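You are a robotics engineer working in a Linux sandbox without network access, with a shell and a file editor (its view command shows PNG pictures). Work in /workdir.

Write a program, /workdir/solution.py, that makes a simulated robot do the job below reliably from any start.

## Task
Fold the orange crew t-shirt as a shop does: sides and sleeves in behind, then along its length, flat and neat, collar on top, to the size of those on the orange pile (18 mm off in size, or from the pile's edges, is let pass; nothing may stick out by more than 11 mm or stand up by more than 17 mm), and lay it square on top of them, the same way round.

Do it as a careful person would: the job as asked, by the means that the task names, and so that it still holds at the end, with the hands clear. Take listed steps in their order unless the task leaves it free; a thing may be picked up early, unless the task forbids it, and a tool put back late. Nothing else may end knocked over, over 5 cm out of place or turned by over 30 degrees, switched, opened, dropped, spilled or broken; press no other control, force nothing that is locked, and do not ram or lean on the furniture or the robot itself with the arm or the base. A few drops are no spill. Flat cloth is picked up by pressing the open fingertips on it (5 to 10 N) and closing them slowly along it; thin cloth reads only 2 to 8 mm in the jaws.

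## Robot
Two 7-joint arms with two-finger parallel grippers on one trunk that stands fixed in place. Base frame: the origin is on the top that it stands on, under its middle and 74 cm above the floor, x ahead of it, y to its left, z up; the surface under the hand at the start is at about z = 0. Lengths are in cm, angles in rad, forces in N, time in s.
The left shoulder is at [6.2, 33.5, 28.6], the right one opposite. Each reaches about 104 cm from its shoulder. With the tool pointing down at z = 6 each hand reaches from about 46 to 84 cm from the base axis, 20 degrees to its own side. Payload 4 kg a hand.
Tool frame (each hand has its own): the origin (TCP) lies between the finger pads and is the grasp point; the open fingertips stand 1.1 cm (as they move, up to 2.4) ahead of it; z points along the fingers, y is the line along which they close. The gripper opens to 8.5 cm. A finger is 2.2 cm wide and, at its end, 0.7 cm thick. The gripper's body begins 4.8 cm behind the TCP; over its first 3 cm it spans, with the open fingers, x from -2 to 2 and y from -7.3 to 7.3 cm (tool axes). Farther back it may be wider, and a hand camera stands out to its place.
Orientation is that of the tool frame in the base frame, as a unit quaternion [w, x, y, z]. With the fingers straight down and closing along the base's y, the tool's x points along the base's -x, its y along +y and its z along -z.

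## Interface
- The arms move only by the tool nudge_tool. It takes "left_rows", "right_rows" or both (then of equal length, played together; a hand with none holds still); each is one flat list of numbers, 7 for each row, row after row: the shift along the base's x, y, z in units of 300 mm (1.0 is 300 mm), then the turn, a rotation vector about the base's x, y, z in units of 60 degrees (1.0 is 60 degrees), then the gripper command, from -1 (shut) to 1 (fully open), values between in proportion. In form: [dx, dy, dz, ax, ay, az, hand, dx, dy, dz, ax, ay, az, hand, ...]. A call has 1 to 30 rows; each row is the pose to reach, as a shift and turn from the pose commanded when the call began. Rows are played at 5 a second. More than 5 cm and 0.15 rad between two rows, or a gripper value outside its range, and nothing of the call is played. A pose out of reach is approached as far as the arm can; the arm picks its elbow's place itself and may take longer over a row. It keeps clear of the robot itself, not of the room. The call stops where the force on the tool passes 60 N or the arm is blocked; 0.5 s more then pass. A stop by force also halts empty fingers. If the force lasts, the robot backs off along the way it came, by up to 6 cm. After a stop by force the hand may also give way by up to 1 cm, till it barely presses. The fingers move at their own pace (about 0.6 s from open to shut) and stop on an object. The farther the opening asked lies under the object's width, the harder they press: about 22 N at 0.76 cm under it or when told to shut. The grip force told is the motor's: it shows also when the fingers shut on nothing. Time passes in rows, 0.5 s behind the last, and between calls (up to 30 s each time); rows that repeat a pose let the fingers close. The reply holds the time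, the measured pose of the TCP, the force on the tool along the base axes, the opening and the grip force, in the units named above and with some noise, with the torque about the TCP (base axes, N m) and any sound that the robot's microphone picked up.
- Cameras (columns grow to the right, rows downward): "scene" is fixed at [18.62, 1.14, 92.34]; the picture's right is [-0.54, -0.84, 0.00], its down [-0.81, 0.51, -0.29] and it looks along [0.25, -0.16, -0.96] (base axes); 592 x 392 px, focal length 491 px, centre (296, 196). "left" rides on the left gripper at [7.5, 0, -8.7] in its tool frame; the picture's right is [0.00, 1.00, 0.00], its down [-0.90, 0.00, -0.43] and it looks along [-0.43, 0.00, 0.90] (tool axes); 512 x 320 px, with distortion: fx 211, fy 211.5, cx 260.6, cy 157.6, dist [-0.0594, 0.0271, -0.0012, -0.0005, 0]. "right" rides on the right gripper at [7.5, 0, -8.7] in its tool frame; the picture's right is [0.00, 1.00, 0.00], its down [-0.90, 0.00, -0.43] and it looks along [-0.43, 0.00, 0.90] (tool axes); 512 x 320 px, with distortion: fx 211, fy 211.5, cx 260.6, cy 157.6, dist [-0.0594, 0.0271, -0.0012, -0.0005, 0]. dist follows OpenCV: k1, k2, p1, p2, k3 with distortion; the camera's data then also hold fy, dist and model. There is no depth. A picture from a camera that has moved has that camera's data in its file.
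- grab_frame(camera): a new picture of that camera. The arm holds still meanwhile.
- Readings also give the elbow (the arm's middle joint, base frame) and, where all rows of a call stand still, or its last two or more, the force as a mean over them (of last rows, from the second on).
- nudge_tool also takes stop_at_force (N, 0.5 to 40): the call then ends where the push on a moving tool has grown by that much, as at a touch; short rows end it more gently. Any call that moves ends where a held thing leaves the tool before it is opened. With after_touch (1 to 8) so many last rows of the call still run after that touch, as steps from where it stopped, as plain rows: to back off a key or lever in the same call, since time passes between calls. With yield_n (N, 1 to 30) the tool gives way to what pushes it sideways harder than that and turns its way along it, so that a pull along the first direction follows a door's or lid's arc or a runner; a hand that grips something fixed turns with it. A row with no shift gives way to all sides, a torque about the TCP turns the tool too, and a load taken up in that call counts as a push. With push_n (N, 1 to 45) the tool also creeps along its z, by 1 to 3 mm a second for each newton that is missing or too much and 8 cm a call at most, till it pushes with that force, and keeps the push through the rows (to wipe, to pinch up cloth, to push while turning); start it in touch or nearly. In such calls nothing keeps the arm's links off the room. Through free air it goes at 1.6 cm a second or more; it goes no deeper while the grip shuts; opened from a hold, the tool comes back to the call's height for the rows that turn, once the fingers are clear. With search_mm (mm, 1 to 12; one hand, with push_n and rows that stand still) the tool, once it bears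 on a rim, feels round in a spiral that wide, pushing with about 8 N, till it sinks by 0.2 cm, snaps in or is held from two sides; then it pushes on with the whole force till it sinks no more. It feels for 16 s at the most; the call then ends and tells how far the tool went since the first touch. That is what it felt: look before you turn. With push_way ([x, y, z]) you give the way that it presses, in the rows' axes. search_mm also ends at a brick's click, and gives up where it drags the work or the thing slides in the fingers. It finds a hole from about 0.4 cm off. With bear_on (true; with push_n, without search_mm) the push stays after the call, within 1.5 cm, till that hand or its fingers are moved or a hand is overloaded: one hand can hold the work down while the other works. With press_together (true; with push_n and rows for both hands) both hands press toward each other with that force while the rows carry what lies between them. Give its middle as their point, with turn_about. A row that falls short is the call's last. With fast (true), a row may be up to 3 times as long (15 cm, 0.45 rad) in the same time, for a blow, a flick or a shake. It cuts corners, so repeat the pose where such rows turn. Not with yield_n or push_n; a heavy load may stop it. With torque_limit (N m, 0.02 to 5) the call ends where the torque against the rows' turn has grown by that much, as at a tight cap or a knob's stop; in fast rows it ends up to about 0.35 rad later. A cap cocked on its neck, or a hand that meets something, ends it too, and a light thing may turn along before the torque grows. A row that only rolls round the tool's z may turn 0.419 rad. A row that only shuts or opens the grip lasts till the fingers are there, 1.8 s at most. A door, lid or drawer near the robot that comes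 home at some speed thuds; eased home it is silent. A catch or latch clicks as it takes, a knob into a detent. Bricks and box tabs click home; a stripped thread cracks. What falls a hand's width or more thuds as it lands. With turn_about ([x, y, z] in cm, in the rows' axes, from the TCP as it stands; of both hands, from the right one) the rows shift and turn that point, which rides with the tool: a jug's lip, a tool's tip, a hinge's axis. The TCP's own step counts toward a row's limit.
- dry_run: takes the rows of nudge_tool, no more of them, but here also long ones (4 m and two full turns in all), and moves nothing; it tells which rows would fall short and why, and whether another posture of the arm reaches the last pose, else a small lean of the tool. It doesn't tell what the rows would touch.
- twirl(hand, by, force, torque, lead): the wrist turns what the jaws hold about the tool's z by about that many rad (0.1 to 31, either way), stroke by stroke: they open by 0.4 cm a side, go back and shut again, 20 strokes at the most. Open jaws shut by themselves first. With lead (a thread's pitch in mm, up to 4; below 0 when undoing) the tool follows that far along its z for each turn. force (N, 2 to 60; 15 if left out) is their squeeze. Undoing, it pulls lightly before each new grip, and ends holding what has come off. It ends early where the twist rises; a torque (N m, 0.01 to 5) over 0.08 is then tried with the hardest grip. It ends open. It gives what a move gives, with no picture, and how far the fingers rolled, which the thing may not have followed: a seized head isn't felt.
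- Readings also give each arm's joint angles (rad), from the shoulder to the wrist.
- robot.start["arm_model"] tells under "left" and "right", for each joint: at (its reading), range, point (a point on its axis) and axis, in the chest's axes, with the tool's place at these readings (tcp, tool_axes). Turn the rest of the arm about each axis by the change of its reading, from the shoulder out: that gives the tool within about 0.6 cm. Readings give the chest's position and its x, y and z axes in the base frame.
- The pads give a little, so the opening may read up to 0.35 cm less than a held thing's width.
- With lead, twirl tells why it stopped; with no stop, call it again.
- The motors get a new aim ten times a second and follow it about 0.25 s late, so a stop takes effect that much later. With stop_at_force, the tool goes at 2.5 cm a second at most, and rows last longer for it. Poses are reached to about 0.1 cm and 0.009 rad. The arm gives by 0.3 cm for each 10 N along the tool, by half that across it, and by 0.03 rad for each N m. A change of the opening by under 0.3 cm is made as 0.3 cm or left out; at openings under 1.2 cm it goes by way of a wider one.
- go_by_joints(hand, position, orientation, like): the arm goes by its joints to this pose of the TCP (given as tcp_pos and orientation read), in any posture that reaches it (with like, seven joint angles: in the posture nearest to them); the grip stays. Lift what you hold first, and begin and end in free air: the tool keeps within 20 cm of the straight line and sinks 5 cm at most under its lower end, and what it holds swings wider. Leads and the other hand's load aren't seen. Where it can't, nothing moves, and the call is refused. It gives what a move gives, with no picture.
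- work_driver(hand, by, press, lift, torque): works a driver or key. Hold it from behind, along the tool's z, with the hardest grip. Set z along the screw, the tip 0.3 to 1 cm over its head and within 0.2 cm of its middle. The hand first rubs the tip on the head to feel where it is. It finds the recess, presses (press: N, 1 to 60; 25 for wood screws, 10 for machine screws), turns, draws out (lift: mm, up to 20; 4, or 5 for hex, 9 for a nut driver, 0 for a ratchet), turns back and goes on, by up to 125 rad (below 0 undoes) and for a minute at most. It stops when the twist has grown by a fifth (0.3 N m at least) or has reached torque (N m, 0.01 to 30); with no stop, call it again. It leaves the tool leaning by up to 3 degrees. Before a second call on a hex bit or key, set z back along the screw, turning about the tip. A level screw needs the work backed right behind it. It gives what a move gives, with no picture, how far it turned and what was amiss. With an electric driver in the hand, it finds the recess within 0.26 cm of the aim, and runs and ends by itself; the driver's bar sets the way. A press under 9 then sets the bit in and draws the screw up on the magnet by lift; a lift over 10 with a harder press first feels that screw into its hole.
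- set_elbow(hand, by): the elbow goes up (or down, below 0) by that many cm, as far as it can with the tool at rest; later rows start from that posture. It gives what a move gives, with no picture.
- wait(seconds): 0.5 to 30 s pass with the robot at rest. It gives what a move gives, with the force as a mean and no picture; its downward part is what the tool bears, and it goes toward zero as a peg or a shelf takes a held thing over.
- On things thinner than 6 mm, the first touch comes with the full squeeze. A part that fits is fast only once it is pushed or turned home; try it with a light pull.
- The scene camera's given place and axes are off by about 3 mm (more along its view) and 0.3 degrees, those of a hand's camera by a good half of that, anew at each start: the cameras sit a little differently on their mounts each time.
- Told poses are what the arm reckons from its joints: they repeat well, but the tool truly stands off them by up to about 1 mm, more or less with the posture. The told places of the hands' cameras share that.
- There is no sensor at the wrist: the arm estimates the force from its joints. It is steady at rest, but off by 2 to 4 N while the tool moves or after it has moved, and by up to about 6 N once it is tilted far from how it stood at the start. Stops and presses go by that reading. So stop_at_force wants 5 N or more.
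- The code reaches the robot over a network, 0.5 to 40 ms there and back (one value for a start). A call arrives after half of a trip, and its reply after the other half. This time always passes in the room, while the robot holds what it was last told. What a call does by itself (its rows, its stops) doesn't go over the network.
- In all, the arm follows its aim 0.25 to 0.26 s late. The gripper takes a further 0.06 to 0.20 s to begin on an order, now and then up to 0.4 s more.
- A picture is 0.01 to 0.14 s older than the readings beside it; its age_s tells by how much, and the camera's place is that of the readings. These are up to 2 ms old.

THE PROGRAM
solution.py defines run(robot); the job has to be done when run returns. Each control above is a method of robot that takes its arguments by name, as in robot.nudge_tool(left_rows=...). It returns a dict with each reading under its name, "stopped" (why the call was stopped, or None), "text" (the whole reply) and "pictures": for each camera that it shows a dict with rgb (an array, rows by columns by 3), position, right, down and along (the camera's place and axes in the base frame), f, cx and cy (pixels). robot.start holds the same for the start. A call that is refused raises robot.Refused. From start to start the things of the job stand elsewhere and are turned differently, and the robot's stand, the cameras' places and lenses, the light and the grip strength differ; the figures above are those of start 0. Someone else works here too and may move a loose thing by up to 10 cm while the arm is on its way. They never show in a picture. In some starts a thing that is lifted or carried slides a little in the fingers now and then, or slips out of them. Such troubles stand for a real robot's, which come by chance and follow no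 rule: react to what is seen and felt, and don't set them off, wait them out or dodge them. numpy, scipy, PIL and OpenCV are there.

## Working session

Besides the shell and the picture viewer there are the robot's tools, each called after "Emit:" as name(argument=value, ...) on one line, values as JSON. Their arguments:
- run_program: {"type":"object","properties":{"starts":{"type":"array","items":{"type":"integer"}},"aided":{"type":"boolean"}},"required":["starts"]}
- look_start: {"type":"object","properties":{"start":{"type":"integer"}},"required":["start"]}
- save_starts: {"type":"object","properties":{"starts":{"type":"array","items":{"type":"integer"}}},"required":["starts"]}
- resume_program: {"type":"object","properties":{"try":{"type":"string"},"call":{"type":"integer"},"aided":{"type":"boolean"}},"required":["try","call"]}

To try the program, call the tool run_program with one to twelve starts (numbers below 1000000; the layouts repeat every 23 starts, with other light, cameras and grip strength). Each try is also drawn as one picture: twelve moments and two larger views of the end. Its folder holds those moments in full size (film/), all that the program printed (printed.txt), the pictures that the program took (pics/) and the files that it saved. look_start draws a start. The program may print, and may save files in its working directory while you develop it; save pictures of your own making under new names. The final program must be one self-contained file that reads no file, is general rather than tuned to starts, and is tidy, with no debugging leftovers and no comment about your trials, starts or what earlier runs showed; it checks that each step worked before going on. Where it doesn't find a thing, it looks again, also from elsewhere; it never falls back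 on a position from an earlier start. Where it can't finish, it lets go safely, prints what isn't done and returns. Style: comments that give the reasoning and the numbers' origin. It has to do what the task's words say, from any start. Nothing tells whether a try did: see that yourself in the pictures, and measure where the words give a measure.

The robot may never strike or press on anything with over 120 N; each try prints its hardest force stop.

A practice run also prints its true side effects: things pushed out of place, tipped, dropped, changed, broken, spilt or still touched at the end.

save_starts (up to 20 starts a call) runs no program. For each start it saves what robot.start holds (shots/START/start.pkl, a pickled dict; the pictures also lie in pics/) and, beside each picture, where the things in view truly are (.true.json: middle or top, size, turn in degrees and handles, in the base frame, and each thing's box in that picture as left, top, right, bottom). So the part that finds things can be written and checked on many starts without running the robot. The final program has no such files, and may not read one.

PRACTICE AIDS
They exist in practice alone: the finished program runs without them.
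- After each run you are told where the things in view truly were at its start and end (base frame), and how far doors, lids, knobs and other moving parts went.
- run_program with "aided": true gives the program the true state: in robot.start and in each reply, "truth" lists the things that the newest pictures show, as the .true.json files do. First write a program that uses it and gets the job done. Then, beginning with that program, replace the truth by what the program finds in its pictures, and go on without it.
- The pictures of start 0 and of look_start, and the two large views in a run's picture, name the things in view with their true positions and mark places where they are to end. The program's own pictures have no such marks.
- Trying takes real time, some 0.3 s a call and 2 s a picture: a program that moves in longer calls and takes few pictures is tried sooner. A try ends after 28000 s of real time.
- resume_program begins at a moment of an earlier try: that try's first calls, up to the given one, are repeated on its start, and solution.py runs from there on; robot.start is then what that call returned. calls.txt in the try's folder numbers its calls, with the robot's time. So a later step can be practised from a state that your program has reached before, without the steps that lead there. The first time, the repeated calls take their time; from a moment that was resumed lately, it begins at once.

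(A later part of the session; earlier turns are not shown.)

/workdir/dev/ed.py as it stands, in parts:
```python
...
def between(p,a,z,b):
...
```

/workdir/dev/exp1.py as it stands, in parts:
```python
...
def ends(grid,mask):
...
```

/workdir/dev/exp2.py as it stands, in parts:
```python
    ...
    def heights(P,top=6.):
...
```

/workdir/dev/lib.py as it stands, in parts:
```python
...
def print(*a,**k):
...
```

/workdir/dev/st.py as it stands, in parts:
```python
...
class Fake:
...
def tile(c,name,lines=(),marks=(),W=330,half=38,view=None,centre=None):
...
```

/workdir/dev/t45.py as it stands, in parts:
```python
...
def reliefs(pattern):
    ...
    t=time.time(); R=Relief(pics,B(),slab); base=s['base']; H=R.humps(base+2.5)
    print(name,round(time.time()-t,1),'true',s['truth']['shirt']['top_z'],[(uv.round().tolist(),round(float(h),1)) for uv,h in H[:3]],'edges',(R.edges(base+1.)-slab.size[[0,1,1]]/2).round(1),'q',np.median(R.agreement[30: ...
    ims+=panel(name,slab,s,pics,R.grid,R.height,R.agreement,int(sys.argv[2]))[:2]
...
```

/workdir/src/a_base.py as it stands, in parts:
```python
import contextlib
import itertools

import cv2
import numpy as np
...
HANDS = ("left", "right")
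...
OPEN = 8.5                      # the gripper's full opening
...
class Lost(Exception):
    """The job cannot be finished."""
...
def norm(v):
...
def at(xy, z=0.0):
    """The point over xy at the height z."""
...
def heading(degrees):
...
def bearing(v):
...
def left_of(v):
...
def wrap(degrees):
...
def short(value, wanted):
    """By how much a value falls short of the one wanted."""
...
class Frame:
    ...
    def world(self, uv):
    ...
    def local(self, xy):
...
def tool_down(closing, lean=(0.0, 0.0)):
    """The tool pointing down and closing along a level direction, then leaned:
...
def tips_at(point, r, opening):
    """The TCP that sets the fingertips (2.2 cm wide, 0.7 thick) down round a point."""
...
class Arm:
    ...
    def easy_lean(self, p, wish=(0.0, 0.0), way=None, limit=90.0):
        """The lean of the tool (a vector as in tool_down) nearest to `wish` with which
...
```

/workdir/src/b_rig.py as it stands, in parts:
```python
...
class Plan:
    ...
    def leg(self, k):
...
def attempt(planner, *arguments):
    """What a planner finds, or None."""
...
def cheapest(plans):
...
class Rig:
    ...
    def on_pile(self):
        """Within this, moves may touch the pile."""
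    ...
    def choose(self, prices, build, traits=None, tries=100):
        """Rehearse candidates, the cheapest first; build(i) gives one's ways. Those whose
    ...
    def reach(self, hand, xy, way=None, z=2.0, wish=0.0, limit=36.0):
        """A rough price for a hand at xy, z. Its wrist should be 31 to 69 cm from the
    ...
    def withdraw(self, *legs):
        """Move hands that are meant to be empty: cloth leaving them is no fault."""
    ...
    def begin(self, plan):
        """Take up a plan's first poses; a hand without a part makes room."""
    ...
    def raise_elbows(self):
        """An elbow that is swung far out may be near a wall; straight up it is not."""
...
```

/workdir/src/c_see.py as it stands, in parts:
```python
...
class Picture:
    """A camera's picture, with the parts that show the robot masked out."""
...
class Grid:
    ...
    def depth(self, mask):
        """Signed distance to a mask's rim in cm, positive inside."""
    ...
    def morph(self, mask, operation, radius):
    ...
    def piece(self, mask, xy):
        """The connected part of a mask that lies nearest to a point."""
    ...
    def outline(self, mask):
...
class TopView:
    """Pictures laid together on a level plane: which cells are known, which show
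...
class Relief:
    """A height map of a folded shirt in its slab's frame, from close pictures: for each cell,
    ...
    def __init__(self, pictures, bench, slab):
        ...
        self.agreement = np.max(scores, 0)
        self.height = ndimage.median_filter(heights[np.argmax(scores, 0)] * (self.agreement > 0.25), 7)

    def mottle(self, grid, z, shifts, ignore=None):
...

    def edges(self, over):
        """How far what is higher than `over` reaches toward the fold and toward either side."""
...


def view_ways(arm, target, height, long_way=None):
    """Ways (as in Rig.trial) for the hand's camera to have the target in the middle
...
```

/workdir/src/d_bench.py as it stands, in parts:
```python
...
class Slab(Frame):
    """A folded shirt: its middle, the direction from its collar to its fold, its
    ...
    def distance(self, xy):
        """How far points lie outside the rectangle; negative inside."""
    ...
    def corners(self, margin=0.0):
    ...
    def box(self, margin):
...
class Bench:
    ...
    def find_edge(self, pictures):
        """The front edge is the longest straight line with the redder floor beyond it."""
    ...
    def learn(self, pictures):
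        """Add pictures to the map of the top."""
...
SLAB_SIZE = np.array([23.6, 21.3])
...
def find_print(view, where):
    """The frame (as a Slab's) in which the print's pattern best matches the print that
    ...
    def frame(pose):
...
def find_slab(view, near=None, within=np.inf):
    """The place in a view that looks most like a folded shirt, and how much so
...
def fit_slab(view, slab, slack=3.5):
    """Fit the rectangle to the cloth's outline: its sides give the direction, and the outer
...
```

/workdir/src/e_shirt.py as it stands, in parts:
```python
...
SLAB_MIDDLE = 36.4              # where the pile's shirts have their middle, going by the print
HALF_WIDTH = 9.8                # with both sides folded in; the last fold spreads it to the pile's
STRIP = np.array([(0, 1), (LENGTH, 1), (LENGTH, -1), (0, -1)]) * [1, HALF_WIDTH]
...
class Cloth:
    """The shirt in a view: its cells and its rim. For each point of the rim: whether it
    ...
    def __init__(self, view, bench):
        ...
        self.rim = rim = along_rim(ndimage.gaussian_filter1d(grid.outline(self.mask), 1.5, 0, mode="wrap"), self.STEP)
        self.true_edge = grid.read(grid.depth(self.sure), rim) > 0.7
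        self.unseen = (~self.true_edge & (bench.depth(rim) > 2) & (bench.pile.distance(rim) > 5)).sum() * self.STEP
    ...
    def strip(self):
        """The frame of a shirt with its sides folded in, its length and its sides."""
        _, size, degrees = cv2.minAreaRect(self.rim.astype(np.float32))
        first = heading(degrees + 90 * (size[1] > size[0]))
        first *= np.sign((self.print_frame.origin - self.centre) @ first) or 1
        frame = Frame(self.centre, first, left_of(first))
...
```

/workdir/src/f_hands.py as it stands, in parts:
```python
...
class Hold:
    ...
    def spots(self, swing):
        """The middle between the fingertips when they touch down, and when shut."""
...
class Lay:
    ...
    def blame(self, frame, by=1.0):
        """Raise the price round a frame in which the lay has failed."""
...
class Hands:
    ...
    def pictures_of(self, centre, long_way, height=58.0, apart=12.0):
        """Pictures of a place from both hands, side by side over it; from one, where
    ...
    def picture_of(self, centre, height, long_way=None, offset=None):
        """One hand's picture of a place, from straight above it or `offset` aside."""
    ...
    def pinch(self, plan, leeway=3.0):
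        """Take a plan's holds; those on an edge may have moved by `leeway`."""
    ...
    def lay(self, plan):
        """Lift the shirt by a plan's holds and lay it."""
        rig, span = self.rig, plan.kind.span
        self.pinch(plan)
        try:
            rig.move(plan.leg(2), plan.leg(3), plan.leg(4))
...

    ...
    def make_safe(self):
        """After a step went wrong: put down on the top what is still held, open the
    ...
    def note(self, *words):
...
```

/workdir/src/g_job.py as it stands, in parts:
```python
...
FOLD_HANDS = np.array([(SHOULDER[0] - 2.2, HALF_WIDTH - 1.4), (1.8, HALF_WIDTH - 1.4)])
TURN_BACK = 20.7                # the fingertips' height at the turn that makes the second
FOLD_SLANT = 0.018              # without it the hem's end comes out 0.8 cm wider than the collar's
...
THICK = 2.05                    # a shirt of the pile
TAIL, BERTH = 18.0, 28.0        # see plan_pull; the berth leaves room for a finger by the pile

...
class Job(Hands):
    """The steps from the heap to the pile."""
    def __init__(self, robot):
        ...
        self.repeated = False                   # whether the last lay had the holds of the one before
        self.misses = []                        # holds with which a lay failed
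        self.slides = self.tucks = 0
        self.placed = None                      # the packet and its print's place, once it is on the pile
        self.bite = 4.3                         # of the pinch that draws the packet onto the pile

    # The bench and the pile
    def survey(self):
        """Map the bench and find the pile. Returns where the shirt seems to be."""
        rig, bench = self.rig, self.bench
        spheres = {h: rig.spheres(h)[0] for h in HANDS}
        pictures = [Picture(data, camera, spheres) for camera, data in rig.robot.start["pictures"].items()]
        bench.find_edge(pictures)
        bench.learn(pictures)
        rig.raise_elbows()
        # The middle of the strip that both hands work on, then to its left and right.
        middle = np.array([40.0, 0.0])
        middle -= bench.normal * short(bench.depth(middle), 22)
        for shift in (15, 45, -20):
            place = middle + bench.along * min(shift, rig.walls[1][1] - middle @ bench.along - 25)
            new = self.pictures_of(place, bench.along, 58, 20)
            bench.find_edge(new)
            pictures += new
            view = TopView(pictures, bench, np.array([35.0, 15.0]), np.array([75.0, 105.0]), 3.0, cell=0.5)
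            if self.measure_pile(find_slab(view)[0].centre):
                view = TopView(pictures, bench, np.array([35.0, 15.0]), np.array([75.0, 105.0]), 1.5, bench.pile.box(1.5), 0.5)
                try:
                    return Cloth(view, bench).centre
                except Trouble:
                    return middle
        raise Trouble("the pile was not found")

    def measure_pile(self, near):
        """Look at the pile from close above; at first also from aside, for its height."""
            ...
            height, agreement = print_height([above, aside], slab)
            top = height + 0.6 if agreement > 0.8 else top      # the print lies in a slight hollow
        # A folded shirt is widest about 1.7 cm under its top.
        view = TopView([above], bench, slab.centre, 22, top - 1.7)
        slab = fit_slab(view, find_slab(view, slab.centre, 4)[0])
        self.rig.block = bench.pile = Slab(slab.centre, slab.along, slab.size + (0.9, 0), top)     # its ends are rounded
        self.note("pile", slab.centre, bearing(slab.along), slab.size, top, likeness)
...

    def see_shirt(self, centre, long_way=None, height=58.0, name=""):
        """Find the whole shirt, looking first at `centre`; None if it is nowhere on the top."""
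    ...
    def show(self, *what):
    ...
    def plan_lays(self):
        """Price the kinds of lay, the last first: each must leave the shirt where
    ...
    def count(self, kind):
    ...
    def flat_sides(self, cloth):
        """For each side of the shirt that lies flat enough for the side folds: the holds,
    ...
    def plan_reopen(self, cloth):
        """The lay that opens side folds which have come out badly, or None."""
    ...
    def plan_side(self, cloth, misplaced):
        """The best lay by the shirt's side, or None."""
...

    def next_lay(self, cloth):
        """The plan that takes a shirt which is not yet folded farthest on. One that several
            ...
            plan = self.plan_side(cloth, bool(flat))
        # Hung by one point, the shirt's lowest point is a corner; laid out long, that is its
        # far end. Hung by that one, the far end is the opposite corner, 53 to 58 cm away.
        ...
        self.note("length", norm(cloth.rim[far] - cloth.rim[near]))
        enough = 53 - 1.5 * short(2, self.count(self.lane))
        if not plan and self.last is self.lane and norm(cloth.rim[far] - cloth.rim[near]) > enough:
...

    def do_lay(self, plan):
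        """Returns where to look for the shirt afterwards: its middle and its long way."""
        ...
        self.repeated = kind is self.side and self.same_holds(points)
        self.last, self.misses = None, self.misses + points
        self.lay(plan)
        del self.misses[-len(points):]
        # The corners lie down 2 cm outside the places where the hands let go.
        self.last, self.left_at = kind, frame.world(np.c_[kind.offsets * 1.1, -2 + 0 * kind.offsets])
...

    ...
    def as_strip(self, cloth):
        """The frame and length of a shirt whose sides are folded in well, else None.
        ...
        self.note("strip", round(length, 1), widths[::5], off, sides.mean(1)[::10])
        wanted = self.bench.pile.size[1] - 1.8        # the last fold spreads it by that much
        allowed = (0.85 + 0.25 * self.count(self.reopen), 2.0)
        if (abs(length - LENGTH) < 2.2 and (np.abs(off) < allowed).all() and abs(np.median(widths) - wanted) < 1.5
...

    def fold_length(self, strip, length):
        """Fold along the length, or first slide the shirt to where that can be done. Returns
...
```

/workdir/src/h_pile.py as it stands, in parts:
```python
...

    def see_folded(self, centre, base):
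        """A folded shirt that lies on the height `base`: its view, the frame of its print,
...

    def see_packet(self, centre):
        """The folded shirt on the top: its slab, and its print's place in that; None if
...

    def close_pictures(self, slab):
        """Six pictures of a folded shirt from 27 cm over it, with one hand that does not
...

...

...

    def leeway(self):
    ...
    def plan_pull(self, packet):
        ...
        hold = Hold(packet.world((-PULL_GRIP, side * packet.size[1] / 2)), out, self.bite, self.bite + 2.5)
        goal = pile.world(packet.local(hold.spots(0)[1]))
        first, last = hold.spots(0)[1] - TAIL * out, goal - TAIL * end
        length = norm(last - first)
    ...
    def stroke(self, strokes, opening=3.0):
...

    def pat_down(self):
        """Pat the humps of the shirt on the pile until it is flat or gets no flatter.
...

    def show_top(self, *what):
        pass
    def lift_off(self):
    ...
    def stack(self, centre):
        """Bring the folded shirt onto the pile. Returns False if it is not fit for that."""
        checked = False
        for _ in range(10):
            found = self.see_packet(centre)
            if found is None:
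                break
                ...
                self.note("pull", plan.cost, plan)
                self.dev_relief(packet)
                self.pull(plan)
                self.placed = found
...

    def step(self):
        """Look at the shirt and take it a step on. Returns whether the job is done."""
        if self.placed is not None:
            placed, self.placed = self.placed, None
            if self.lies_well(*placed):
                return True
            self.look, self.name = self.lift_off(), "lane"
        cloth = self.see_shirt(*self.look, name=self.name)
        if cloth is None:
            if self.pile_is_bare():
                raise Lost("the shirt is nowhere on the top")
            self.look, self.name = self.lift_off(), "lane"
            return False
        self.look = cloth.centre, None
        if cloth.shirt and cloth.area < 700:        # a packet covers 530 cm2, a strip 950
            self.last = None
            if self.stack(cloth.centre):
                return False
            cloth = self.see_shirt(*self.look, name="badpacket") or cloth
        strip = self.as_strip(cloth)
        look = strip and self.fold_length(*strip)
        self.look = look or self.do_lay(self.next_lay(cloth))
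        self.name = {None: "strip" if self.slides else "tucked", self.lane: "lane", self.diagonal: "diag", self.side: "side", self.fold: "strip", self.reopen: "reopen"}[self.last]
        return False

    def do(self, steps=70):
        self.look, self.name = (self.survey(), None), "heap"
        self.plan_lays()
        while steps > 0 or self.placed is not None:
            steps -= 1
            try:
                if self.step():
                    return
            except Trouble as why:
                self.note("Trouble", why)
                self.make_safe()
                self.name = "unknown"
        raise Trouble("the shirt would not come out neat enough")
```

```bash
cd /workdir; cat > /tmp/e2.py <<'EOF'
import sys; sys.path.insert(0,'dev'); from ed import *
H='src/h_pile.py'
# D
sub(G,'''            top = height + 0.6 if agreement > 0.8 else top      # the print lies in a slight hollow
        # A folded shirt is widest about 1.7 cm under its top.
        view = TopView([above], bench, slab.centre, 22, top - 1.7)
        slab = fit_slab(view, find_slab(view, slab.centre, 4)[0])
''','''            if agreement > 0.8:
                top = THICK * max(round((height + 0.6) / THICK), 1)
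        # The print lies in a hollow 0.6 cm deep, a little off the middle; a folded shirt is
        # widest 1.7 cm under its top. The print tells the pile from cloth that touches it.
        view = TopView([above], bench, slab.centre, 22, top - 0.6)
        marks = find_print(view, slab.distance(view.grid.xy) < 0)[0]
        view = TopView([above], bench, slab.centre, 22, top - 1.7)
        slab = fit_slab(view, Slab(marks.world((0.2, 0.7)), marks.first, SLAB_SIZE, top), 1.0)
''')
# B
between(G,'''        rig, bench = self.rig, self.bench
        spheres = {h: rig.spheres(h)[0] for h in HANDS}
        pictures = [Picture(data''','''    def measure_pile''','''        rig, bench = self.rig, self.bench
        spheres = {h: rig.spheres(h)[0] for h in HANDS}
        pictures = [Picture(data, camera, spheres) for camera, data in rig.robot.start["pictures"].items()]
        bench.find_edge(pictures)
        bench.learn(pictures)
        rig.raise_elbows()
        # The middle of the strip that both hands work on, then to its left and right.
        middle, whole = np.array([40.0, 0.0]), (np.array([35.0, 15.0]), np.array([75.0, 105.0]))
        middle -= bench.normal * short(bench.depth(middle), 22)
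        for shift in (15, 45, -20, 30, 0, 60, -40):
            try:
                place = middle + bench.along * min(shift, rig.walls[1][1] - middle @ bench.along - 25)
                pictures += self.pictures_of(place, bench.along, 58, 20)
                bench.find_edge(pictures[-2:])
                if self.measure_pile(find_slab(TopView(pictures, bench, *whole, 3.0, cell=0.5))[0].centre):
                    cloth = attempt(Cloth, TopView(pictures, bench, *whole, 1.5, bench.pile.box(1.5), 0.5), bench)
                    return cloth.centre if cloth else middle
            except Trouble:
                self.make_safe()
        raise Lost("the pile was not found")

''')
# C: a lay that fails before the shirt is lifted leaves it as it lay
sub(F,'''        """Lift the shirt by a plan's holds and lay it."""
        rig, span = self.rig, plan.kind.span
        self.pinch(plan)
''','''        """Lift the shirt by a plan's holds, which have been taken, and lay it."""
        rig, span = self.rig, plan.kind.span
''')
sub(G,'''        self.last, self.misses = None, self.misses + points
        self.lay(plan)
''','''        self.misses += points
        try:
            self.pinch(plan)
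            self.last = None
            self.lay(plan)
        except Trouble:
            # One failed pinch leaves the shirt nearly as the last lay left it.
            self.last = self.last if len(self.misses) <= 2 else None
            raise
''')
sub(G,"        del self.misses[-len(points):]\n","        self.misses = []\n")
# I, J
sub(E,"HALF_WIDTH = 9.8 ","HALF_WIDTH = 9.6 ")
sub(G,"TURN_BACK = 20.7","TURN_BACK = 20.3")
sub(G,"enough = 53 - 1.5 * short(2, self.count(self.lane))","enough = 51.5 - short(2, self.count(self.lane))")
sub(G,'''wanted = self.bench.pile.size[1] - 1.8        # the last fold spreads it by that much
        allowed = (0.85 + 0.25 * self.count(self.reopen), 2.0)''','''wanted = self.bench.pile.size[1] - 2.2      # the last fold spreads it by that much
        allowed = (1.1 + 0.2 * self.count(self.reopen), 2.0)''')
# E
sub(C,'''        self.height = ndimage.median_filter(heights[np.argmax(scores, 0)] * (self.agreement > 0.25), 7)
''','''        steps = ndimage.median_filter(np.argmax(scores, 0) * (self.agreement > 0.25), 7).astype(np.int16)
        self.height = heights[cv2.filterSpeckles(steps, 0, 400, 3)[0]]      # lone specks are false matches
''')
EOF
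python3 /tmp/e2.py; grep -n "misses" src/*.py; grep -h "NOTE strip" runs/095*/log.txt | cut -c1-170; cd dev; export OMP_NUM_THREADS=1; python3 t45.py '095*,096*' 240
```

```text
src/g_job.py:85:        self.misses = []                        # holds with which a lay failed
src/g_job.py:284:        return (merit - sum(8.0 * (norm(cloth.rim - miss) < 4) for miss in self.misses[-3:])).argmax()
src/g_job.py:381:        self.misses += points
src/g_job.py:388:            self.last = self.last if len(self.misses) <= 2 else None
src/g_job.py:390:        self.misses = []
NOTE strip 45.5 [26.2, 26.5, 25.8, 25.8, 25.5, 25.5, 27.7, 27.3, 25.0] [-5.2, -5.1] [0.6, 0.1, -0.6, 0.6, -0.8] cpu 129
NOTE strip 46.9 [20.7, 20.8, 20.6, 20.2, 20.2, 20.2, 19.9, 20.2, 20.3] [0.2, -0.5] [-0.0, 0.1, 0.1, -0.2, 0.4] cpu 130
NOTE strip 46.7 [20.8, 20.8, 20.6, 20.1, 20.2, 20.4, 20.2, 20.7, 20.6] [-0.1, -0.5] [0.1, -0.1, -0.0, 0.0, 0.2] cpu 131
NOTE strip 23.2 [21.4, 23.1, 23.0, 23.1, 15.8, 0.0, 0.0, 0.0, 0.0] [6.2, -10.6] [-0.2, -0.4, 1.9, 0.0, 0.0] cpu 133
NOTE strip 48.0 [23.6, 24.8, 24.6, 25.1, 24.9, 25.3, 25.3, 25.4, 24.3] [-3.1, -2.6] [0.5, -0.2, -0.0, 0.0, 0.3] cpu 125
NOTE strip 49.0 [17.8, 18.8, 19.1, 19.6, 19.8, 20.1, 19.8, 20.8, 20.8] [-0.3, 0.9] [1.0, -0.0, -0.6, 0.4, 1.0] cpu 126
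NOTE strip 27.0 [13.1, 22.2, 24.7, 25.3, 21.7, 15.4, 0.0, 0.0, 0.0] [3.8, -12.8] [1.4, 0.4, -0.5, 0.0, 0.0] cpu 128
NOTE strip 47.3 [27.8, 27.0, 25.5, 25.0, 24.0, 24.0, 22.8, 23.3, 23.3] [-6.6, -6.2] [-0.2, 0.1, 0.3, -0.1, 0.1] cpu 133
NOTE strip 48.5 [20.3, 19.8, 19.5, 19.3, 19.3, 19.3, 19.5, 20.0, 19.8] [0.1, -0.9] [-0.1, -0.0, 0.1, -0.1, 0.2] cpu 134
NOTE strip 23.5 [20.3, 21.3, 22.8, 23.3, 22.0, 0.0, 0.0, 0.0, 0.0] [-0.5, -0.7] [-0.5, 0.4, 0.7, 0.0, 0.0] cpu 140
NOTE strip 51.9 [5.9, 8.5, 11.4, 16.2, 20.5, 31.2, 36.8, 35.6, 34.9] [4.5, 9.2] [-0.5, 1.4, 2.1, -1.2, 6.8] cpu 99
NOTE strip 49.3 [11.7, 25.7, 29.7, 27.6, 25.3, 23.5, 20.9, 20.5, 20.0] [11.9, 5.6] [7.1, -2.5, -0.9, 1.1, 1.1] cpu 104
NOTE strip 48.2 [19.5, 19.5, 19.0, 18.8, 18.5, 18.3, 18.1, 18.3, 18.1] [0.2, -0.0] [-0.1, 0.1, 0.1, -0.1, -0.4] cpu 106
NOTE strip 47.8 [19.5, 19.6, 19.4, 19.2, 18.7, 18.6, 18.6, 18.4, 18.4] [0.1, -0.3] [-0.2, 0.0, 0.1, -0.0, -0.6] cpu 107
NOTE strip 24.1 [18.7, 19.5, 20.3, 21.2, 21.5, 0.0, 0.0, 0.0, 0.0] [0.2, -0.1] [0.1, -0.0, -0.0, 0.0, 0.0] cpu 110
NOTE strip 47.2 [14.7, 16.3, 13.7, 16.6, 14.2, 12.6, 10.6, 8.4, 7.9] [-6.4, 10.5] [1.5, -2.1, 0.2, 0.3, 1.6] cpu 114
NOTE strip 49.1 [19.9, 23.0, 23.0, 22.8, 22.4, 21.2, 18.2, 13.5, 10.2] [-3.3, 13.4] [1.4, -0.3, -0.8, 0.0, 3.0] cpu 118
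NOTE strip 45.8 [8.1, 14.0, 15.2, 17.3, 15.6, 15.9, 15.2, 12.9, 10.2] [11.9, -3.4] [-0.3, 0.3, -1.0, 0.1, 1.5] cpu 129
NOTE strip 50.7 [6.0, 10.5, 14.5, 19.1, 23.6, 36.0, 38.7, 39.6, 37.4] [2.4, 6.6] [0.9, 1.4, 2.0, -0.4, 7.4] cpu 121
NOTE strip 46.4 [22.0, 26.5, 28.9, 29.1, 28.6, 28.5, 30.0, 29.8, 27.9] [2.5, 0.6] [-2.5, 0.7, 0.8, -0.3, -1.4] cpu 126
NOTE strip 48.2 [20.3, 20.9, 21.8, 22.0, 22.0, 22.2, 21.7, 21.5, 20.5] [-1.9, -3.0] [-1.0, 0.2, 0.3, -0.3, -1.0] cpu 127
NOTE strip 48.0 [11.7, 22.4, 28.4, 32.6, 30.0, 26.8, 31.5, 34.8, 27.8] [-8.7, -6.8] [-4.3, 1.4, 0.2, -0.6, -3.9] cpu 133
NOTE strip 51.4 [7.4, 10.8, 14.8, 19.0, 28.7, 37.0, 39.2, 37.2, 36.9] [0.8, 7.0] [1.2, 1.3, -0.5, -0.5, 8.5] cpu 118
NOTE strip 47.2 [18.3, 18.5, 18.7, 18.3, 18.6, 18.8, 18.9, 18.8, 18.3] [0.5, 0.4] [-0.6, 0.2, 0.2, -0.1, -0.7] cpu 119
NOTE strip 47.7 [18.3, 18.8, 19.0, 18.8, 18.5, 18.7, 18.5, 18.3, 18.0] [0.4, 0.4] [-0.6, 0.2, 0.3, -0.1, -0.9] cpu 120
NOTE strip 47.1 [31.3, 31.0, 30.8, 30.0, 29.3, 28.8, 28.8, 28.8, 29.3] [1.8, 0.4] [-0.5, 0.2, -0.0, -0.0, -0.8] cpu 115
NOTE strip 47.9 [20.7, 21.0, 20.9, 20.6, 20.3, 20.3, 19.9, 20.0, 20.1] [-0.9, -1.5] [0.0, -0.1, 0.0, 0.0, -0.2] cpu 118
NOTE strip 48.0 [19.5, 19.8, 19.8, 20.3, 20.3, 20.0, 20.0, 20.3, 20.5] [0.5, 1.3] [0.2, -0.0, -0.1, -0.0, 0.1] cpu 121
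NOTE strip 24.2 [21.3, 21.7, 22.7, 23.4, 22.9, 0.0, 0.0, 0.0, 0.0] [0.8, 1.2] [-0.2, 0.0, 0.4, 0.0, 0.0] cpu 122
NOTE strip 48.5 [11.1, 13.5, 30.4, 30.2, 29.9, 28.7, 27.4, 23.1, 21.9] [-3.9, 8.4] [7.3, -4.4, -2.2, 1.1, 6.1] cpu 127
NOTE strip 51.6 [4.5, 8.3, 12.7, 17.4, 27.6, 35.2, 34.1, 33.0, 32.0] [-1.2, -8.6] [-0.7, -1.5, 0.9, -0.0, -7.0] cpu 132
NOTE strip 46.5 [33.6, 34.1, 32.7, 31.8, 30.8, 30.8, 34.1, 34.5, 31.4] [-3.6, -1.4] [0.6, -0.1, -0.1, 0.6, -1.2] cpu 135
NOTE strip 48.7 [19.0, 19.3, 19.4, 19.5, 19.6, 19.6, 19.6, 19.6, 19.2] [1.1, 0.3] [-0.0, 0.0, -0.0, -0.1, 0.4] cpu 136
NOTE strip 48.5 [25.4, 25.9, 26.2, 26.5, 26.7, 26.7, 31.6, 34.7, 33.2] [-6.4, -4.6] [0.6, 0.1, -0.9, 0.6, 0.5] cpu 140
NOTE strip 48.5 [18.9, 19.3, 19.2, 19.1, 19.2, 19.3, 19.4, 19.5, 19.7] [0.5, -0.1] [0.2, -0.1, -0.0, -0.0, 0.6] cpu 141
NOTE strip 46.5 [23.8, 20.8, 22.3, 23.4, 23.4, 23.6, 23.4, 23.1, 22.4] [2.1, 3.7] [0.2, -0.1, 0.3, -0.1, -0.4] cpu 122
NOTE strip 48.0 [20.4, 20.2, 20.4, 20.0, 19.9, 19.8, 19.9, 20.2, 19.8] [-0.4, -2.7] [0.2, -0.2, -0.2, 0.1, 0.0] cpu 126
NOTE strip 48.5 [19.1, 19.4, 19.7, 19.5, 19.5, 19.4, 19.4, 19.0, 18.9] [0.5, -0.1] [0.2, -0.0, -0.1, -0.1, 0.4] cpu 127
NOTE strip 47.6 [19.2, 19.3, 19.3, 19.1, 19.1, 19.1, 18.9, 19.0, 18.9] [0.6, 0.2] [0.3, -0.0, -0.2, 0.0, 0.5] cpu 128
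NOTE strip 23.8 [20.3, 21.6, 22.6, 22.8, 20.2, 0.0, 0.0, 0.0, 0.0] [0.2, 0.1] [-0.1, 0.1, 0.1, 0.0, 0.0] cpu 131
NOTE strip 51.1 [10.5, 14.3, 14.8, 15.0, 14.8, 16.8, 17.0, 15.5, 14.5] [3.2, -3.3] [-0.3, 0.4, -0.2, 0.3, -1.6] cpu 136
NOTE strip 41.3 [27.0, 25.1, 24.6, 26.3, 26.1, 23.8, 25.5, 24.8, 0.0] [-9.9, -4.1] [1.0, 0.3, -2.2, 1.0, 0.0] cpu 145
NOTE strip 45.1 [15.4, 17.4, 18.5, 19.4, 20.7, 20.8, 21.4, 22.2, 21.9] [-0.6, -0.1] [0.9, -0.0, -0.4, 0.0, 0.7] cpu 146
NOTE strip 44.5 [22.0, 31.5, 26.7, 26.0, 25.5, 25.2, 24.8, 27.1, 19.5] [2.6, 3.7] [3.7, 0.1, 0.1, 0.3, 2.6] cpu 148
NOTE strip 50.2 [4.1, 5.6, 7.9, 10.2, 11.8, 13.0, 13.6, 16.4, 16.7] [10.4, -0.4] [-0.4, 0.1, 0.1, -0.4, 0.3] cpu 106
NOTE strip 48.7 [26.5, 28.2, 28.4, 28.0, 27.8, 27.3, 28.3, 27.8, 28.3] [5.0, 2.7] [0.3, 0.1, 0.6, -0.2, -2.4] cpu 112
NOTE strip 48.1 [17.8, 18.3, 17.8, 18.3, 18.3, 18.5, 18.8, 19.3, 19.5] [-0.1, -0.7] [-0.0, -0.0, 0.2, -0.1, -0.2] cpu 113
NOTE strip 48.1 [18.3, 18.4, 18.1, 18.3, 18.5, 18.7, 18.7, 19.1, 19.3] [-0.1, -0.7] [-0.2, 0.1, 0.2, 0.1, -0.4] cpu 114
NOTE strip 46.1 [25.5, 25.0, 25.3, 25.0, 25.5, 25.5, 25.0, 25.3, 25.0] [4.6, 3.7] [0.1, 0.1, 0.3, -0.0, -0.9] cpu 139
NOTE strip 48.8 [20.0, 19.5, 19.8, 19.3, 18.8, 18.5, 19.0, 19.7, 19.5] [-0.8, -2.5] [0.1, 0.0, -0.1, 0.2, -0.2] cpu 140
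NOTE strip 47.9 [19.9, 20.5, 20.8, 20.8, 20.9, 20.6, 21.0, 21.3, 21.3] [0.9, 0.9] [0.1, -0.0, -0.1, -0.1, 0.3] cpu 141
NOTE strip 48.6 [13.4, 23.2, 26.6, 28.1, 27.2, 26.6, 30.3, 34.4, 34.2] [7.4, 4.2] [3.2, -1.2, 0.2, 0.4, -0.1] cpu 143
NOTE strip 50.9 [6.5, 9.8, 14.1, 18.7, 29.1, 37.7, 39.2, 39.8, 37.1] [1.0, 7.3] [1.4, 1.4, -0.5, 0.2, 8.0] cpu 123
NOTE strip 46.7 [27.7, 27.1, 26.8, 26.2, 26.1, 26.2, 27.4, 28.5, 26.5] [4.7, 3.8] [-0.3, 0.1, 0.3, -0.0, -0.1] cpu 125
NOTE strip 47.8 [19.3, 19.0, 19.5, 19.5, 20.0, 20.3, 20.0, 20.0, 19.8] [-0.2, 0.0] [-0.1, 0.0, -0.0, -0.0, -0.2] cpu 126
NOTE strip 47.7 [19.4, 19.2, 19.2, 19.8, 20.1, 20.3, 20.3, 20.3, 20.1] [-0.1, 0.2] [-0.1, 0.0, 0.1, -0.0, -0.3] cpu 128
NOTE strip 23.3 [21.0, 20.8, 21.0, 21.0, 19.4, 0.0, 0.0, 0.0, 0.0] [-0.3, 0.3] [-0.1, -0.1, 0.9, 0.0, 0.0] cpu 130
NOTE strip 46.6 [24.5, 24.5, 24.8, 24.8, 24.3, 25.3, 27.0, 27.3, 24.8] [-5.3, -5.1] [0.6, 0.0, -0.4, 0.3, -0.7] cpu 136
NOTE strip 49.1 [16.4, 17.3, 17.8, 18.3, 18.5, 18.8, 19.0, 19.2, 18.8] [-0.2, -1.1] [0.6, -0.3, -0.2, 0.0, 0.5] cpu 137
NOTE strip 47.8 [21.2, 30.3, 33.2, 31.3, 28.0, 29.3, 32.2, 32.2, 26.1] [-7.4, -7.6] [-3.3, 1.9, -1.3, 0.5, -2.4] cpu 140
095s588.0table 1.1 true 4.6 [([-10.0, -9.0], 4.5), ([-6.0, -10.0], 4.1), ([-7.0, -5.0], 3.4)] edges [ 0.5  0.3 -0. ] q 0.68
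095s588.1pile 1.7 true 7.6 [([-8.0, -8.0], 7.6), ([-10.0, 5.0], 7.5), ([10.0, -9.0], 7.4)] edges [-0.3 -0.   1.5] q 0.69
095s588.2pile 1.8 true 7.1 [([4.0, -10.0], 7.1), ([4.0, 7.0], 7.0), ([-9.0, -10.0], 6.9)] edges [-0.8 -0.8  1.5] q 0.7
095s588.3pile 1.7 true 7.1 [([5.0, -10.0], 7.1), ([-9.0, -10.0], 6.9), ([3.0, 6.0], 6.9)] edges [-0.6 -0.8  1.5] q 0.7
095s588.4pile 1.7 true 7.2 [([-10.0, -9.0], 6.9), ([-6.0, -8.0], 6.9), ([-2.0, -6.0], 6.9)] edges [ 0.1 -1.1  0.9] q 0.7
095s589.0table 1.1 true 4.5 [([9.0, -8.0], 4.1), ([-9.0, -9.0], 3.5), ([4.0, -8.0], 3.4)] edges [ 0.7  0.5 -0.3] q 0.68
095s589.1pile 1.7 true 8.5 [([7.0, -9.0], 8.1), ([2.0, -10.0], 7.9), ([-7.0, 5.0], 7.5)] edges [-2.7  0.5  1. ] q 0.67
095s589.2pile 1.6 true 7.3 [([4.0, 4.0], 7.0), ([-6.0, 4.0], 6.9), ([-3.0, 2.0], 6.9)] edges [-1.5  0.5  0.4] q 0.68
095s589.3pile 1.8 true 7.2 [([5.0, 4.0], 7.0), ([-5.0, 4.0], 6.8), ([-3.0, 1.0], 6.6)] edges [-0.7  0.2  0.7] q 0.68
095s589.4pile 1.7 true 7.0 [([-5.0, 4.0], 6.8), ([5.0, 4.0], 6.8), ([7.0, -11.0], 6.8)] edges [-1.9  0.3  0.6] q 0.68
095s593.0table 1.1 true 4.9 [([-10.0, -8.0], 4.5), ([-6.0, -9.0], 4.2), ([9.0, -9.0], 3.6)] edges [ 0.2  0.8 -0.5] q 0.64
095s593.1pile 1.7 true 8.3 [([-9.0, -8.0], 7.9), ([-6.0, 2.0], 7.9), ([8.0, -9.0], 7.9)] edges [ 0.  -0.1  0.4] q 0.61
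095s593.2pile 1.8 true 7.8 [([-6.0, 3.0], 7.3), ([8.0, -9.0], 7.3), ([3.0, 6.0], 7.2)] edges [-1.8  0.1  0.7] q 0.62
095s593.3pile 1.8 true 7.8 [([-1.0, -11.0], 7.5), ([-6.0, 3.0], 7.3), ([3.0, 6.0], 7.2)] edges [ 0.1 -0.5  0.1] q 0.64
096s588.0pile 1.9 true 7.5 [([6.0, -10.0], 7.4), ([-9.0, -10.0], 7.3), ([-3.0, -9.0], 7.1)] edges [-0.7 -0.8  1.8] q 0.7
```

```bash
cd /workdir; cat > /tmp/e3.py <<'EOF'
import sys; sys.path.insert(0,'dev'); from ed import *
H='src/h_pile.py'
sub(G,"slab.size + (0.9, 0), top)","slab.size + (0.6, 0), top)")
between(H,"    def see_folded(","    def close_pictures(",'''    def see_packet(self, centre, lenience):
        """The folded shirt on the top: its slab, and its print's place in that; None if it is
        not neat or not of the pile's size. Its outline is 1.5 cm high, its print 2.3 cm."""
        bench = self.bench
        for _ in range(2):
            picture = self.picture_of(centre, 42)
            view, higher = (TopView([picture], bench, centre, 30, z, bench.pile.box(1.5)) for z in (1.5, 2.3))
            cloth = Cloth(view, bench)
            marks, match = find_print(higher, norm(higher.grid.xy - cloth.centre) < 18)
            if norm(cloth.centre - centre) < 5 and match > 0.85:
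                break
            centre = cloth.centre
        packet = fit_slab(view, Slab(cloth.centre, marks.first, SLAB_SIZE, 2.3))
        # The pull shortens it by 0.5 cm, and pushing its sides in narrows it by 1 cm.
        off, out = np.abs(packet.size - bench.pile.size - (0.3, 0.4)) - (0, 0.4), packet.distance(cloth.rim).max()
        self.show(cloth, "packet", [packet.corners()])
        self.note("packet", packet.centre, round(bearing(packet.first)), packet.size, round(out, 1), round(match, 2), packet.local(marks.origin), round(wrap(bearing(marks.first) - bearing(packet.first)), 1), round(cloth.area / packet.size.prod(), 2))
        if (match < 0.85 or off.max() > self.leeway() + lenience or out > 1.0 + lenience
                or cloth.area < (0.85 - lenience / 10) * packet.size.prod()):
            return None
        return packet, packet.local(marks.origin)

''')
sub(H,"        goal = pile.world(packet.local(hold.spots(0)[1]))\n","        goal = pile.world(packet.local(hold.spots(0)[1])) + 0.4 * end       # the lower half lags\n")
between(H,"    def pat_down(","    def show_top(",'''    def push_in(self, out, pushes):
        """Push in the cloth that hangs over one side of the pile. `out` points off that side and
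        the pushes are (place, overhang), in the pile's frame. The fingers come up under the
        overhang, then go in just over the pile's top; the cloth springs back by about 1.5 cm."""
        rig, pile = self.rig, self.bench.pile
        way, opening = pile.way(out), 5.0
        stops = [(pile.world(uv + out * d), z) for uv, over in pushes for d, z in (
            (4.5, 7), (4.5, -1.8), (1.7, -1.5), (1.5, 0.2), (-min(0.4 * over, 1.2), 0.25), (2.5, 1.0), (2.5, 7))]

        def ways(i):
            arm, found = rig.arms[HANDS[i]], []
            for flip, aside in itertools.product((1, -1), (0, 20, -20)):
                tools = [tool_down(left_of(way) * flip, arm.easy_lean(at(xy, pile.top + 2), left_of(way) * aside - 8 * way, way, 30))
                         for xy, _ in stops]
                found.append((abs(aside) / 20, [(tips_at(at(xy, pile.top + z), r, opening), r) for (xy, z), r in zip(stops, tools)], None))
            return {HANDS[i]: found}

        with rig.on_pile():
            i, plan = rig.choose([rig.reach(h, pile.centre) for h in HANDS], ways)
        rig.begin(plan)
        rig.withdraw(*({HANDS[i]: (*plan.leg(k)[HANDS[i]], opening), "rows": 2} for k in range(len(plan))),
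                     {HANDS[i]: (None, None, OPEN), "rows": 3})

    def overhangs(self, pictures):
        """For each side of the pile (collar, right, fold, left): the way out, and three places
        on it, each with how far the shirt's outline stands out there."""
        pile, found = self.bench.pile, []
        view = TopView(pictures, self.bench, pile.centre, 22, pile.top + 0.7)
        rim = pile.local(view.grid.outline(view.grid.piece(view.grid.morph(view.cloth, cv2.MORPH_OPEN, 0.5), pile.centre)))
        self.show_top(view, "onpile", [pile.corners()])
        for out in np.array([(-1, 0), (0, -1), (1, 0), (0, 1)], float):
            half, third = abs(out @ pile.size) / 2, abs(left_of(out) @ pile.size) / 3
            parts = np.clip(np.round(rim @ left_of(out) / third), -1, 1)
            found.append((out, [(out * half + left_of(out) * k * (third - 0.3), ((rim @ out - half) * (parts == k)).max())
                                for k in (-1, 0, 1)]))
        return found

    def neaten(self):
        """Pat the humps of the shirt on the pile and push in what hangs over, until it lies well
        or gets no better. Returns its height map, how far it stands out over each of the
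        pile's sides, and by how much its highest place stands up."""
        pile = self.bench.pile
        slab, limit = Slab(pile.centre, pile.first, pile.size, pile.top + THICK), pile.size / 2 - 1
        for rounds_left in range(5, -1, -1):
            relief = Relief(self.close_pictures(slab), self.bench, slab)
            humps, sides = relief.humps(slab.top + 0.9), self.overhangs(relief.pictures)
            over = np.array([max(far for _, far in places) for _, places in sides])
            stands_up = humps[0][1] + 0.3 - slab.top if humps else 0.0      # the map rounds off a peak
            self.note("humps", round(stands_up, 2), [(uv.round().tolist(), round(float(z), 1)) for uv, z in humps[:6]], self.rig.robot.truth.get("shirt", {}).get("top_z"), "over", [[round(float(far), 1) for _, far in places] for _, places in sides])
            # Pushing raises a ridge, so the last two rounds are kept for patting.
            push = over.max() > 0.9 and rounds_left > 2
            if not rounds_left or over.max() > 5 or (stands_up < 1.45 and not push):
                return relief, over, stands_up
            if humps:
                self.stroke([(np.clip(uv, -limit, limit),) * 2 + (0.2,) for uv, _ in humps[:6]])
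            for (out, places), most in zip(sides, over):
                if push and most > 0.9:
                    attempt(self.push_in, out, [place for place in places if place[1] > 0.7])

    def lies_well(self, packet, print_place):
        """Whether the shirt lies flat and square on the pile. Where it stands out over the pile
        its outline shows that; where it falls short, its height at the sides and its print at
        the ends. The pull has drawn the fold's end 0.7 cm nearer to the print."""
        pile = self.bench.pile
        relief, over, stands_up = self.neaten()
        view = TopView(relief.pictures, self.bench, pile.centre, 22, pile.top + 2.0)
        marks, match = find_print(view, pile.distance(view.grid.xy) < 3)
        shift, turn = pile.local(marks.origin)[0] - print_place[0], wrap(bearing(marks.first) - bearing(pile.first))
        right, left = relief.sides(pile.top + 1.0)
        reaches = np.array([packet.size[0] / 2 - shift, right, packet.size[0] / 2 + shift - 0.7, left])
        off = np.where(over > 0.4, over, np.minimum(reaches - np.tile(pile.size / 2, 2), over))
        self.note("onpile", off, "over", over, "print", pile.local(marks.origin), round(shift, 1), round(turn, 1), round(match, 2), round(stands_up, 2))
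        return (match > 0.8 and abs(turn) < 10 and max(stands_up, *np.abs(off)) < self.leeway() + 0.1
                and abs(off[1] + off[3]) < self.leeway() + 0.2)

''')
between(C,"    def edges(","def view_ways",'''    def sides(self, over):
        """How far what is higher than `over` reaches to the slab's right and left."""
        grid = self.grid
        body = grid.morph(grid.morph(self.height > over, cv2.MORPH_CLOSE, 0.6), cv2.MORPH_OPEN, 1.5)
        v = (grid.xy[..., 1] * grid.piece(body, (0, 0)))[np.abs(grid.xy[:, 0, 0]) < 8]
        return np.percentile(-v.min(1), 80), np.percentile(v.max(1), 80)


''')
sub(H,'''        checked = False
        for _ in range(10):
            found = self.see_packet(centre)
''','''        checked = False
        for slides in range(10):
            found = self.see_packet(centre, 0.4 * (slides > 0))
''')
sub(H,"                self.dev_relief(packet)\n","")
between(H,"    def step(self)",None,'''    def step(self):
        """Look at the shirt and take it a step on. Returns whether the job is done."""
        if self.placed is not None:
            if self.failures < 4 and self.lies_well(*self.placed):
                return True
            if self.last_chance:
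                raise Lost("the shirt lies on the pile, but not neatly enough")
            self.placed = None
            self.look, self.name = self.lift_off(), "lane"
        cloth = self.see_shirt(*self.look, name=self.name)
        if cloth is None:
            if self.pile_is_bare():
                raise Lost("the shirt is nowhere on the top")
            self.look, self.name = self.lift_off(), "lane"
            return False
        self.look, stuck = (cloth.centre, None), self.failures >= 3
        if cloth.shirt and max(cloth.extent) < 30 and not stuck:
            self.last = None
            if self.stack(cloth.centre):
                return False
            cloth = self.see_shirt(*self.look, name="badpacket") or cloth
        strip = not stuck and self.as_strip(cloth)
        look = strip and self.fold_length(*strip)
        self.look = look or self.do_lay(self.next_lay(cloth, stuck))
        self.name = {None: "strip" if self.slides else "tucked", self.lane: "lane", self.diagonal: "diag", self.side: "side", self.fold: "strip", self.reopen: "reopen"}[self.last]
        return False

    def do(self, steps=100):
        began = time.time()
        self.look, self.name = (self.survey(), None), "heap"
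        self.plan_lays()
        for step in itertools.count():
            spent = max(step / steps, (time.time() - began) / PATIENCE)
            self.last_chance = spent > 0.9
            if spent >= 1 and self.placed is None:
                raise Lost("the shirt would not come out neat enough")
            try:
                if self.step():
                    return
                self.failures = 0
            except Trouble as why:
                self.note("Trouble", why)
                self.failures += 1
                self.make_safe()
                self.name = "unknown"
                if self.failures > 1:       # it may be the way to the viewpoints that fails
                    self.look = self.look[0] + 4 * heading(137 * self.failures), heading(50 * self.failures)
''')
sub(A,"import itertools\n","import itertools\nimport time\n")
sub(G,"TAIL, BERTH = 18.0, 28.0 ","PATIENCE = 13000                # seconds\nTAIL, BERTH = 18.0, 28.0 ")
sub(G,"        self.slides = self.tucks = 0\n","        self.slides = self.tucks = 0\n        self.failures = 0                       # steps in a row that went wrong\n        self.last_chance = False                # whether there is no time left to begin anew\n")
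sub(E,'''        _, size, degrees = cv2.minAreaRect(self.rim.astype(np.float32))
        first = heading(degrees + 90 * (size[1] > size[0]))
''','''        first = heading(self.turn + 90 * (self.extent[1] > self.extent[0]))
''')
sub(E,'''        self.true_edge = grid''','''        _, self.extent, self.turn = cv2.minAreaRect(rim.astype(np.float32))
        self.true_edge = grid''')
between(G,"    def next_lay(","        # Hung by one point, the shirt",'''    def plan_folding(self, cloth):
        """The plan that takes a shirt which lies more or less open farthest on, or None."""
        flat = self.flat_sides(cloth)
        plan = cheapest(attempt(self.plan_fold, *side) for side in flat)
        if flat and not plan and self.last:     # it lies well, but out of the arms' reach
            self.last.blame(self.ended_in)
        if not plan and self.last in (self.fold, None) and self.count(self.reopen) < 3:
            plan = self.plan_reopen(cloth)
        if not plan and self.count(self.side) < 4:
            plan = self.plan_side(cloth, bool(flat))
        return plan

    def next_lay(self, cloth, stuck):
        """The next lay. A shirt that several lays have not put right is tangled, and is begun
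        anew; so is one with which the work is stuck."""
        plan = None if stuck else self.plan_folding(cloth)
''')
EOF
python3 /tmp/e3.py; sed -i 's/R.edges(base+1.)-slab.size\[\[0,1,1\]\]\/2/np.array(R.sides(base+1.))-slab.size[1]\/2/' dev/t45.py; cat dev/hooks.py; cd dev; cat > t54.py <<'EOF'
from t45 import *
for name,slab,s,pics in reliefs(sys.argv[1]):
    j=Job(Fake(0)); b=j.bench; b.normal=np.array([1.,0]); b.offset=200; b.along=left_of(b.normal); b.colours={h:(.2,.32) for h in HANDS}; base=s['base']
    b.pile=Slab(slab.centre,slab.first,slab.size-(.3,0),base); j.show_top=lambda *a:None
    out=[]
    for z in (1.7,2.0,2.3):
        v=TopView(pics,b,slab.centre,22,base+z); m,q=find_print(v,slab.distance(v.grid.xy)<3); out+=[slab.local(m.origin).round(1),round(wrap(bearing(m.first)-bearing(slab.first)),1),round(q,2)]
    print(name,*out,[[round(float(f),1) for _,f in p] for _,p in j.overhangs(pics)])
EOF
python3 t54.py '095*,096*,097*'
```

```text
def put(f,poly,up=True): m.poly=f.world(poly); m.marks=Frame(f.world((36.4,0)),-f.first,f.second) if up else None
def lay(r,j,plan):
    f,k=plan.frame,plan.kind; d=max(f.local(p[:2])[1] for P in plan.poses.values() for p,_ in P[4:5]); m.slab=None
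    if k is j.lane: put(f,[(0,-1),(7,15),(7,40),(0,min(56,d-5)),(-7,40),(-7,15)],0)
    elif k is j.diagonal:
        g=Frame(f.origin,f.first*np.random.choice([1,-1]),-f.second); s=shirt_in(g,HEM*MIRROR,TIP)
        uv=f.local(s.world(along_rim(OUTLINE[3:]))); uv[:,1]=np.maximum(uv[:,1]+min(d-36,0),np.minimum(uv[:,1],3*(1-abs(uv[:,0])/32)+1)); put(f,uv,0)
    elif k is j.side:
        s=shirt_in(f,*SIDE_HANDS); m.sides=getattr(m,'sides',0)+1
        put(s,np.array([(u,np.clip(v,-9,18)) for u,v in along_rim(OUTLINE)]),m.sides>1)
    else: put(shirt_in(f,*FOLD_HANDS),STRIP)
def slide(r,j,plan):
    f=plan.frame
    if m.slab is None: put(f,STRIP)
    else: m.slab=Slab(f.origin,f.first,(24.4,21.3),2.8)
def tuck(r,j,*a):
    if not j.slides: m.slab=Slab(*r,(24.4,21.3),2.8); m.poly=m.marks=None
def pull(f,j,*a): m.slab=Slab(m.pile.centre,m.pile.along,(24.4,21.3),6.9)
hook('lay',lay); hook('slide',slide); hook('fold_length',tuck); hook('pull',pull)
095s588.0table [-0.5 -0.4] 1.2 0.92 [-0.5 -0.3] 1.0 0.93 [-0.5 -0.4] 1.0 0.93 [[0.4, -0.0, 0.2], [0.3, 0.1, 0.1], [0.1, 0.2, -0.0], [-0.0, 0.0, 0.2]]
095s588.1pile [9.8 5. ] -127.0 0.61 [10.1  4.9] -129.0 0.62 [10.1  4.9] -129.0 0.62 [[-0.0, -0.0, -0.0], [1.9, 1.8, 1.0], [-0.0, -0.0, -0.0], [-0.0, -0.0, -0.0]]
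095s588.2pile [0.1 0.4] 0.5 0.74 [0.  0.8] -0.8 0.74 [0.  0.8] -0.7 0.75 [[-0.0, -0.0, -0.0], [2.3, 1.7, 1.1], [-0.0, -0.0, -0.0], [-0.0, -0.0, -0.0]]
095s588.3pile [10.8  4.3] -135.6 0.63 [10.7  4.3] -135.0 0.63 [10.7  4.3] -134.9 0.62 [[0.0, -0.0, -0.0], [2.1, 1.6, 1.0], [-0.0, -0.0, -0.0], [-0.0, -0.0, -0.0]]
095s588.4pile [-0.1  0.1] -0.8 0.93 [-0.1  0.1] -0.9 0.93 [-0.1  0.1] -1.3 0.93 [[-0.0, -0.0, -0.0], [2.1, 1.5, 1.2], [-0.0, -0.0, -0.0], [-0.0, -0.0, -0.0]]
095s589.0table [-0.5  0.5] 1.1 0.92 [-0.5  0.5] 1.1 0.92 [-0.5  0.5] 1.1 0.92 [[0.4, 0.0, 0.0], [0.2, 0.1, -0.0], [-0.0, 0.4, 0.3], [-0.0, 0.0, 0.1]]
095s589.1pile [-0.9  0.5] -6.5 0.93 [-0.9  0.5] -6.4 0.93 [-0.9  0.4] -6.3 0.93 [[-0.0, 0.5, 0.6], [2.2, 1.5, 0.8], [-0.0, -0.0, -0.0], [-0.0, 0.4, 0.7]]
095s589.2pile [-0.8  0.1] -5.6 0.93 [-0.8  0.1] -5.7 0.93 [-0.8  0.1] -5.9 0.93 [[-0.0, 0.2, 0.7], [1.6, 0.9, 0.6], [-0.0, -0.0, -0.0], [-0.0, 0.4, 0.6]]
095s589.3pile [-0.6 -0.2] -5.2 0.94 [-0.6 -0.2] -5.4 0.94 [-0.6 -0.2] -5.7 0.93 [[-0.0, -0.0, 0.3], [1.7, 1.1, 0.8], [-0.0, -0.0, -0.0], [-0.0, 0.2, 0.3]]
095s589.4pile [-0.1  0.1] -6.4 0.94 [-0.1  0.1] -6.1 0.94 [-0.2  0. ] -5.8 0.94 [[-0.0, -0.0, 0.0], [1.8, 1.3, 0.6], [-0.0, -0.0, -0.0], [-0.0, 0.4, 0.5]]
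095s593.0table [-0.8  0.1] 3.1 0.93 [-0.8  0.1] 3.4 0.93 [-0.8  0. ] 3.8 0.93 [[0.5, 0.0, 0.2], [-0.0, -0.0, -0.0], [-0.0, 0.1, -0.0], [-0.0, 0.0, 0.4]]
095s593.1pile [-0.7  1. ] 2.3 0.93 [-0.7  1. ] 2.6 0.93 [-0.8  0.9] 2.9 0.93 [[-0.0, -0.0, 0.2], [1.4, 0.9, -0.0], [-0.0, -0.0, -0.0], [-0.0, 0.4, 0.1]]
095s593.2pile [-0.9  0.7] 2.7 0.93 [-0.9  0.6] 3.1 0.93 [-0.9  0.6] 3.5 0.93 [[0.4, 0.0, 0.2], [1.1, 0.6, -0.0], [-0.0, -0.0, -0.0], [-0.0, 0.4, 0.2]]
095s593.3pile [-0.9  0.4] 3.2 0.93 [-0.9  0.4] 3.1 0.93 [-0.9  0.3] 3.0 0.93 [[0.2, 0.0, 0.2], [1.1, 0.9, -0.0], [-0.0, -0.0, -0.0], [-0.0, -0.0, -0.0]]
096s588.0pile [-0.1  0.1] -1.5 0.94 [-0.1  0.1] -1.3 0.94 [-0.1  0.1] -1.2 0.94 [[0.1, -0.0, -0.0], [1.7, 1.6, 1.1], [-0.0, -0.0, -0.0], [-0.0, -0.0, -0.0]]
097s588.0pile [8.9 0.1] -178.2 0.59 [8.8 0.1] -177.6 0.59 [8.8 0.1] -178.4 0.59 [[-0.0, -0.0, -0.0], [2.1, 1.5, 1.2], [-0.0, -0.0, -0.0], [-0.0, -0.0, -0.0]]
097s588.1pile [10.7  4.6] -133.8 0.63 [10.7  4.6] -133.8 0.63 [10.7  4.7] -133.7 0.63 [[-0.0, -0.0, -0.0], [1.2, 0.0, 0.0], [-0.0, -0.0, -0.0], [-0.0, -0.0, -0.0]]
```

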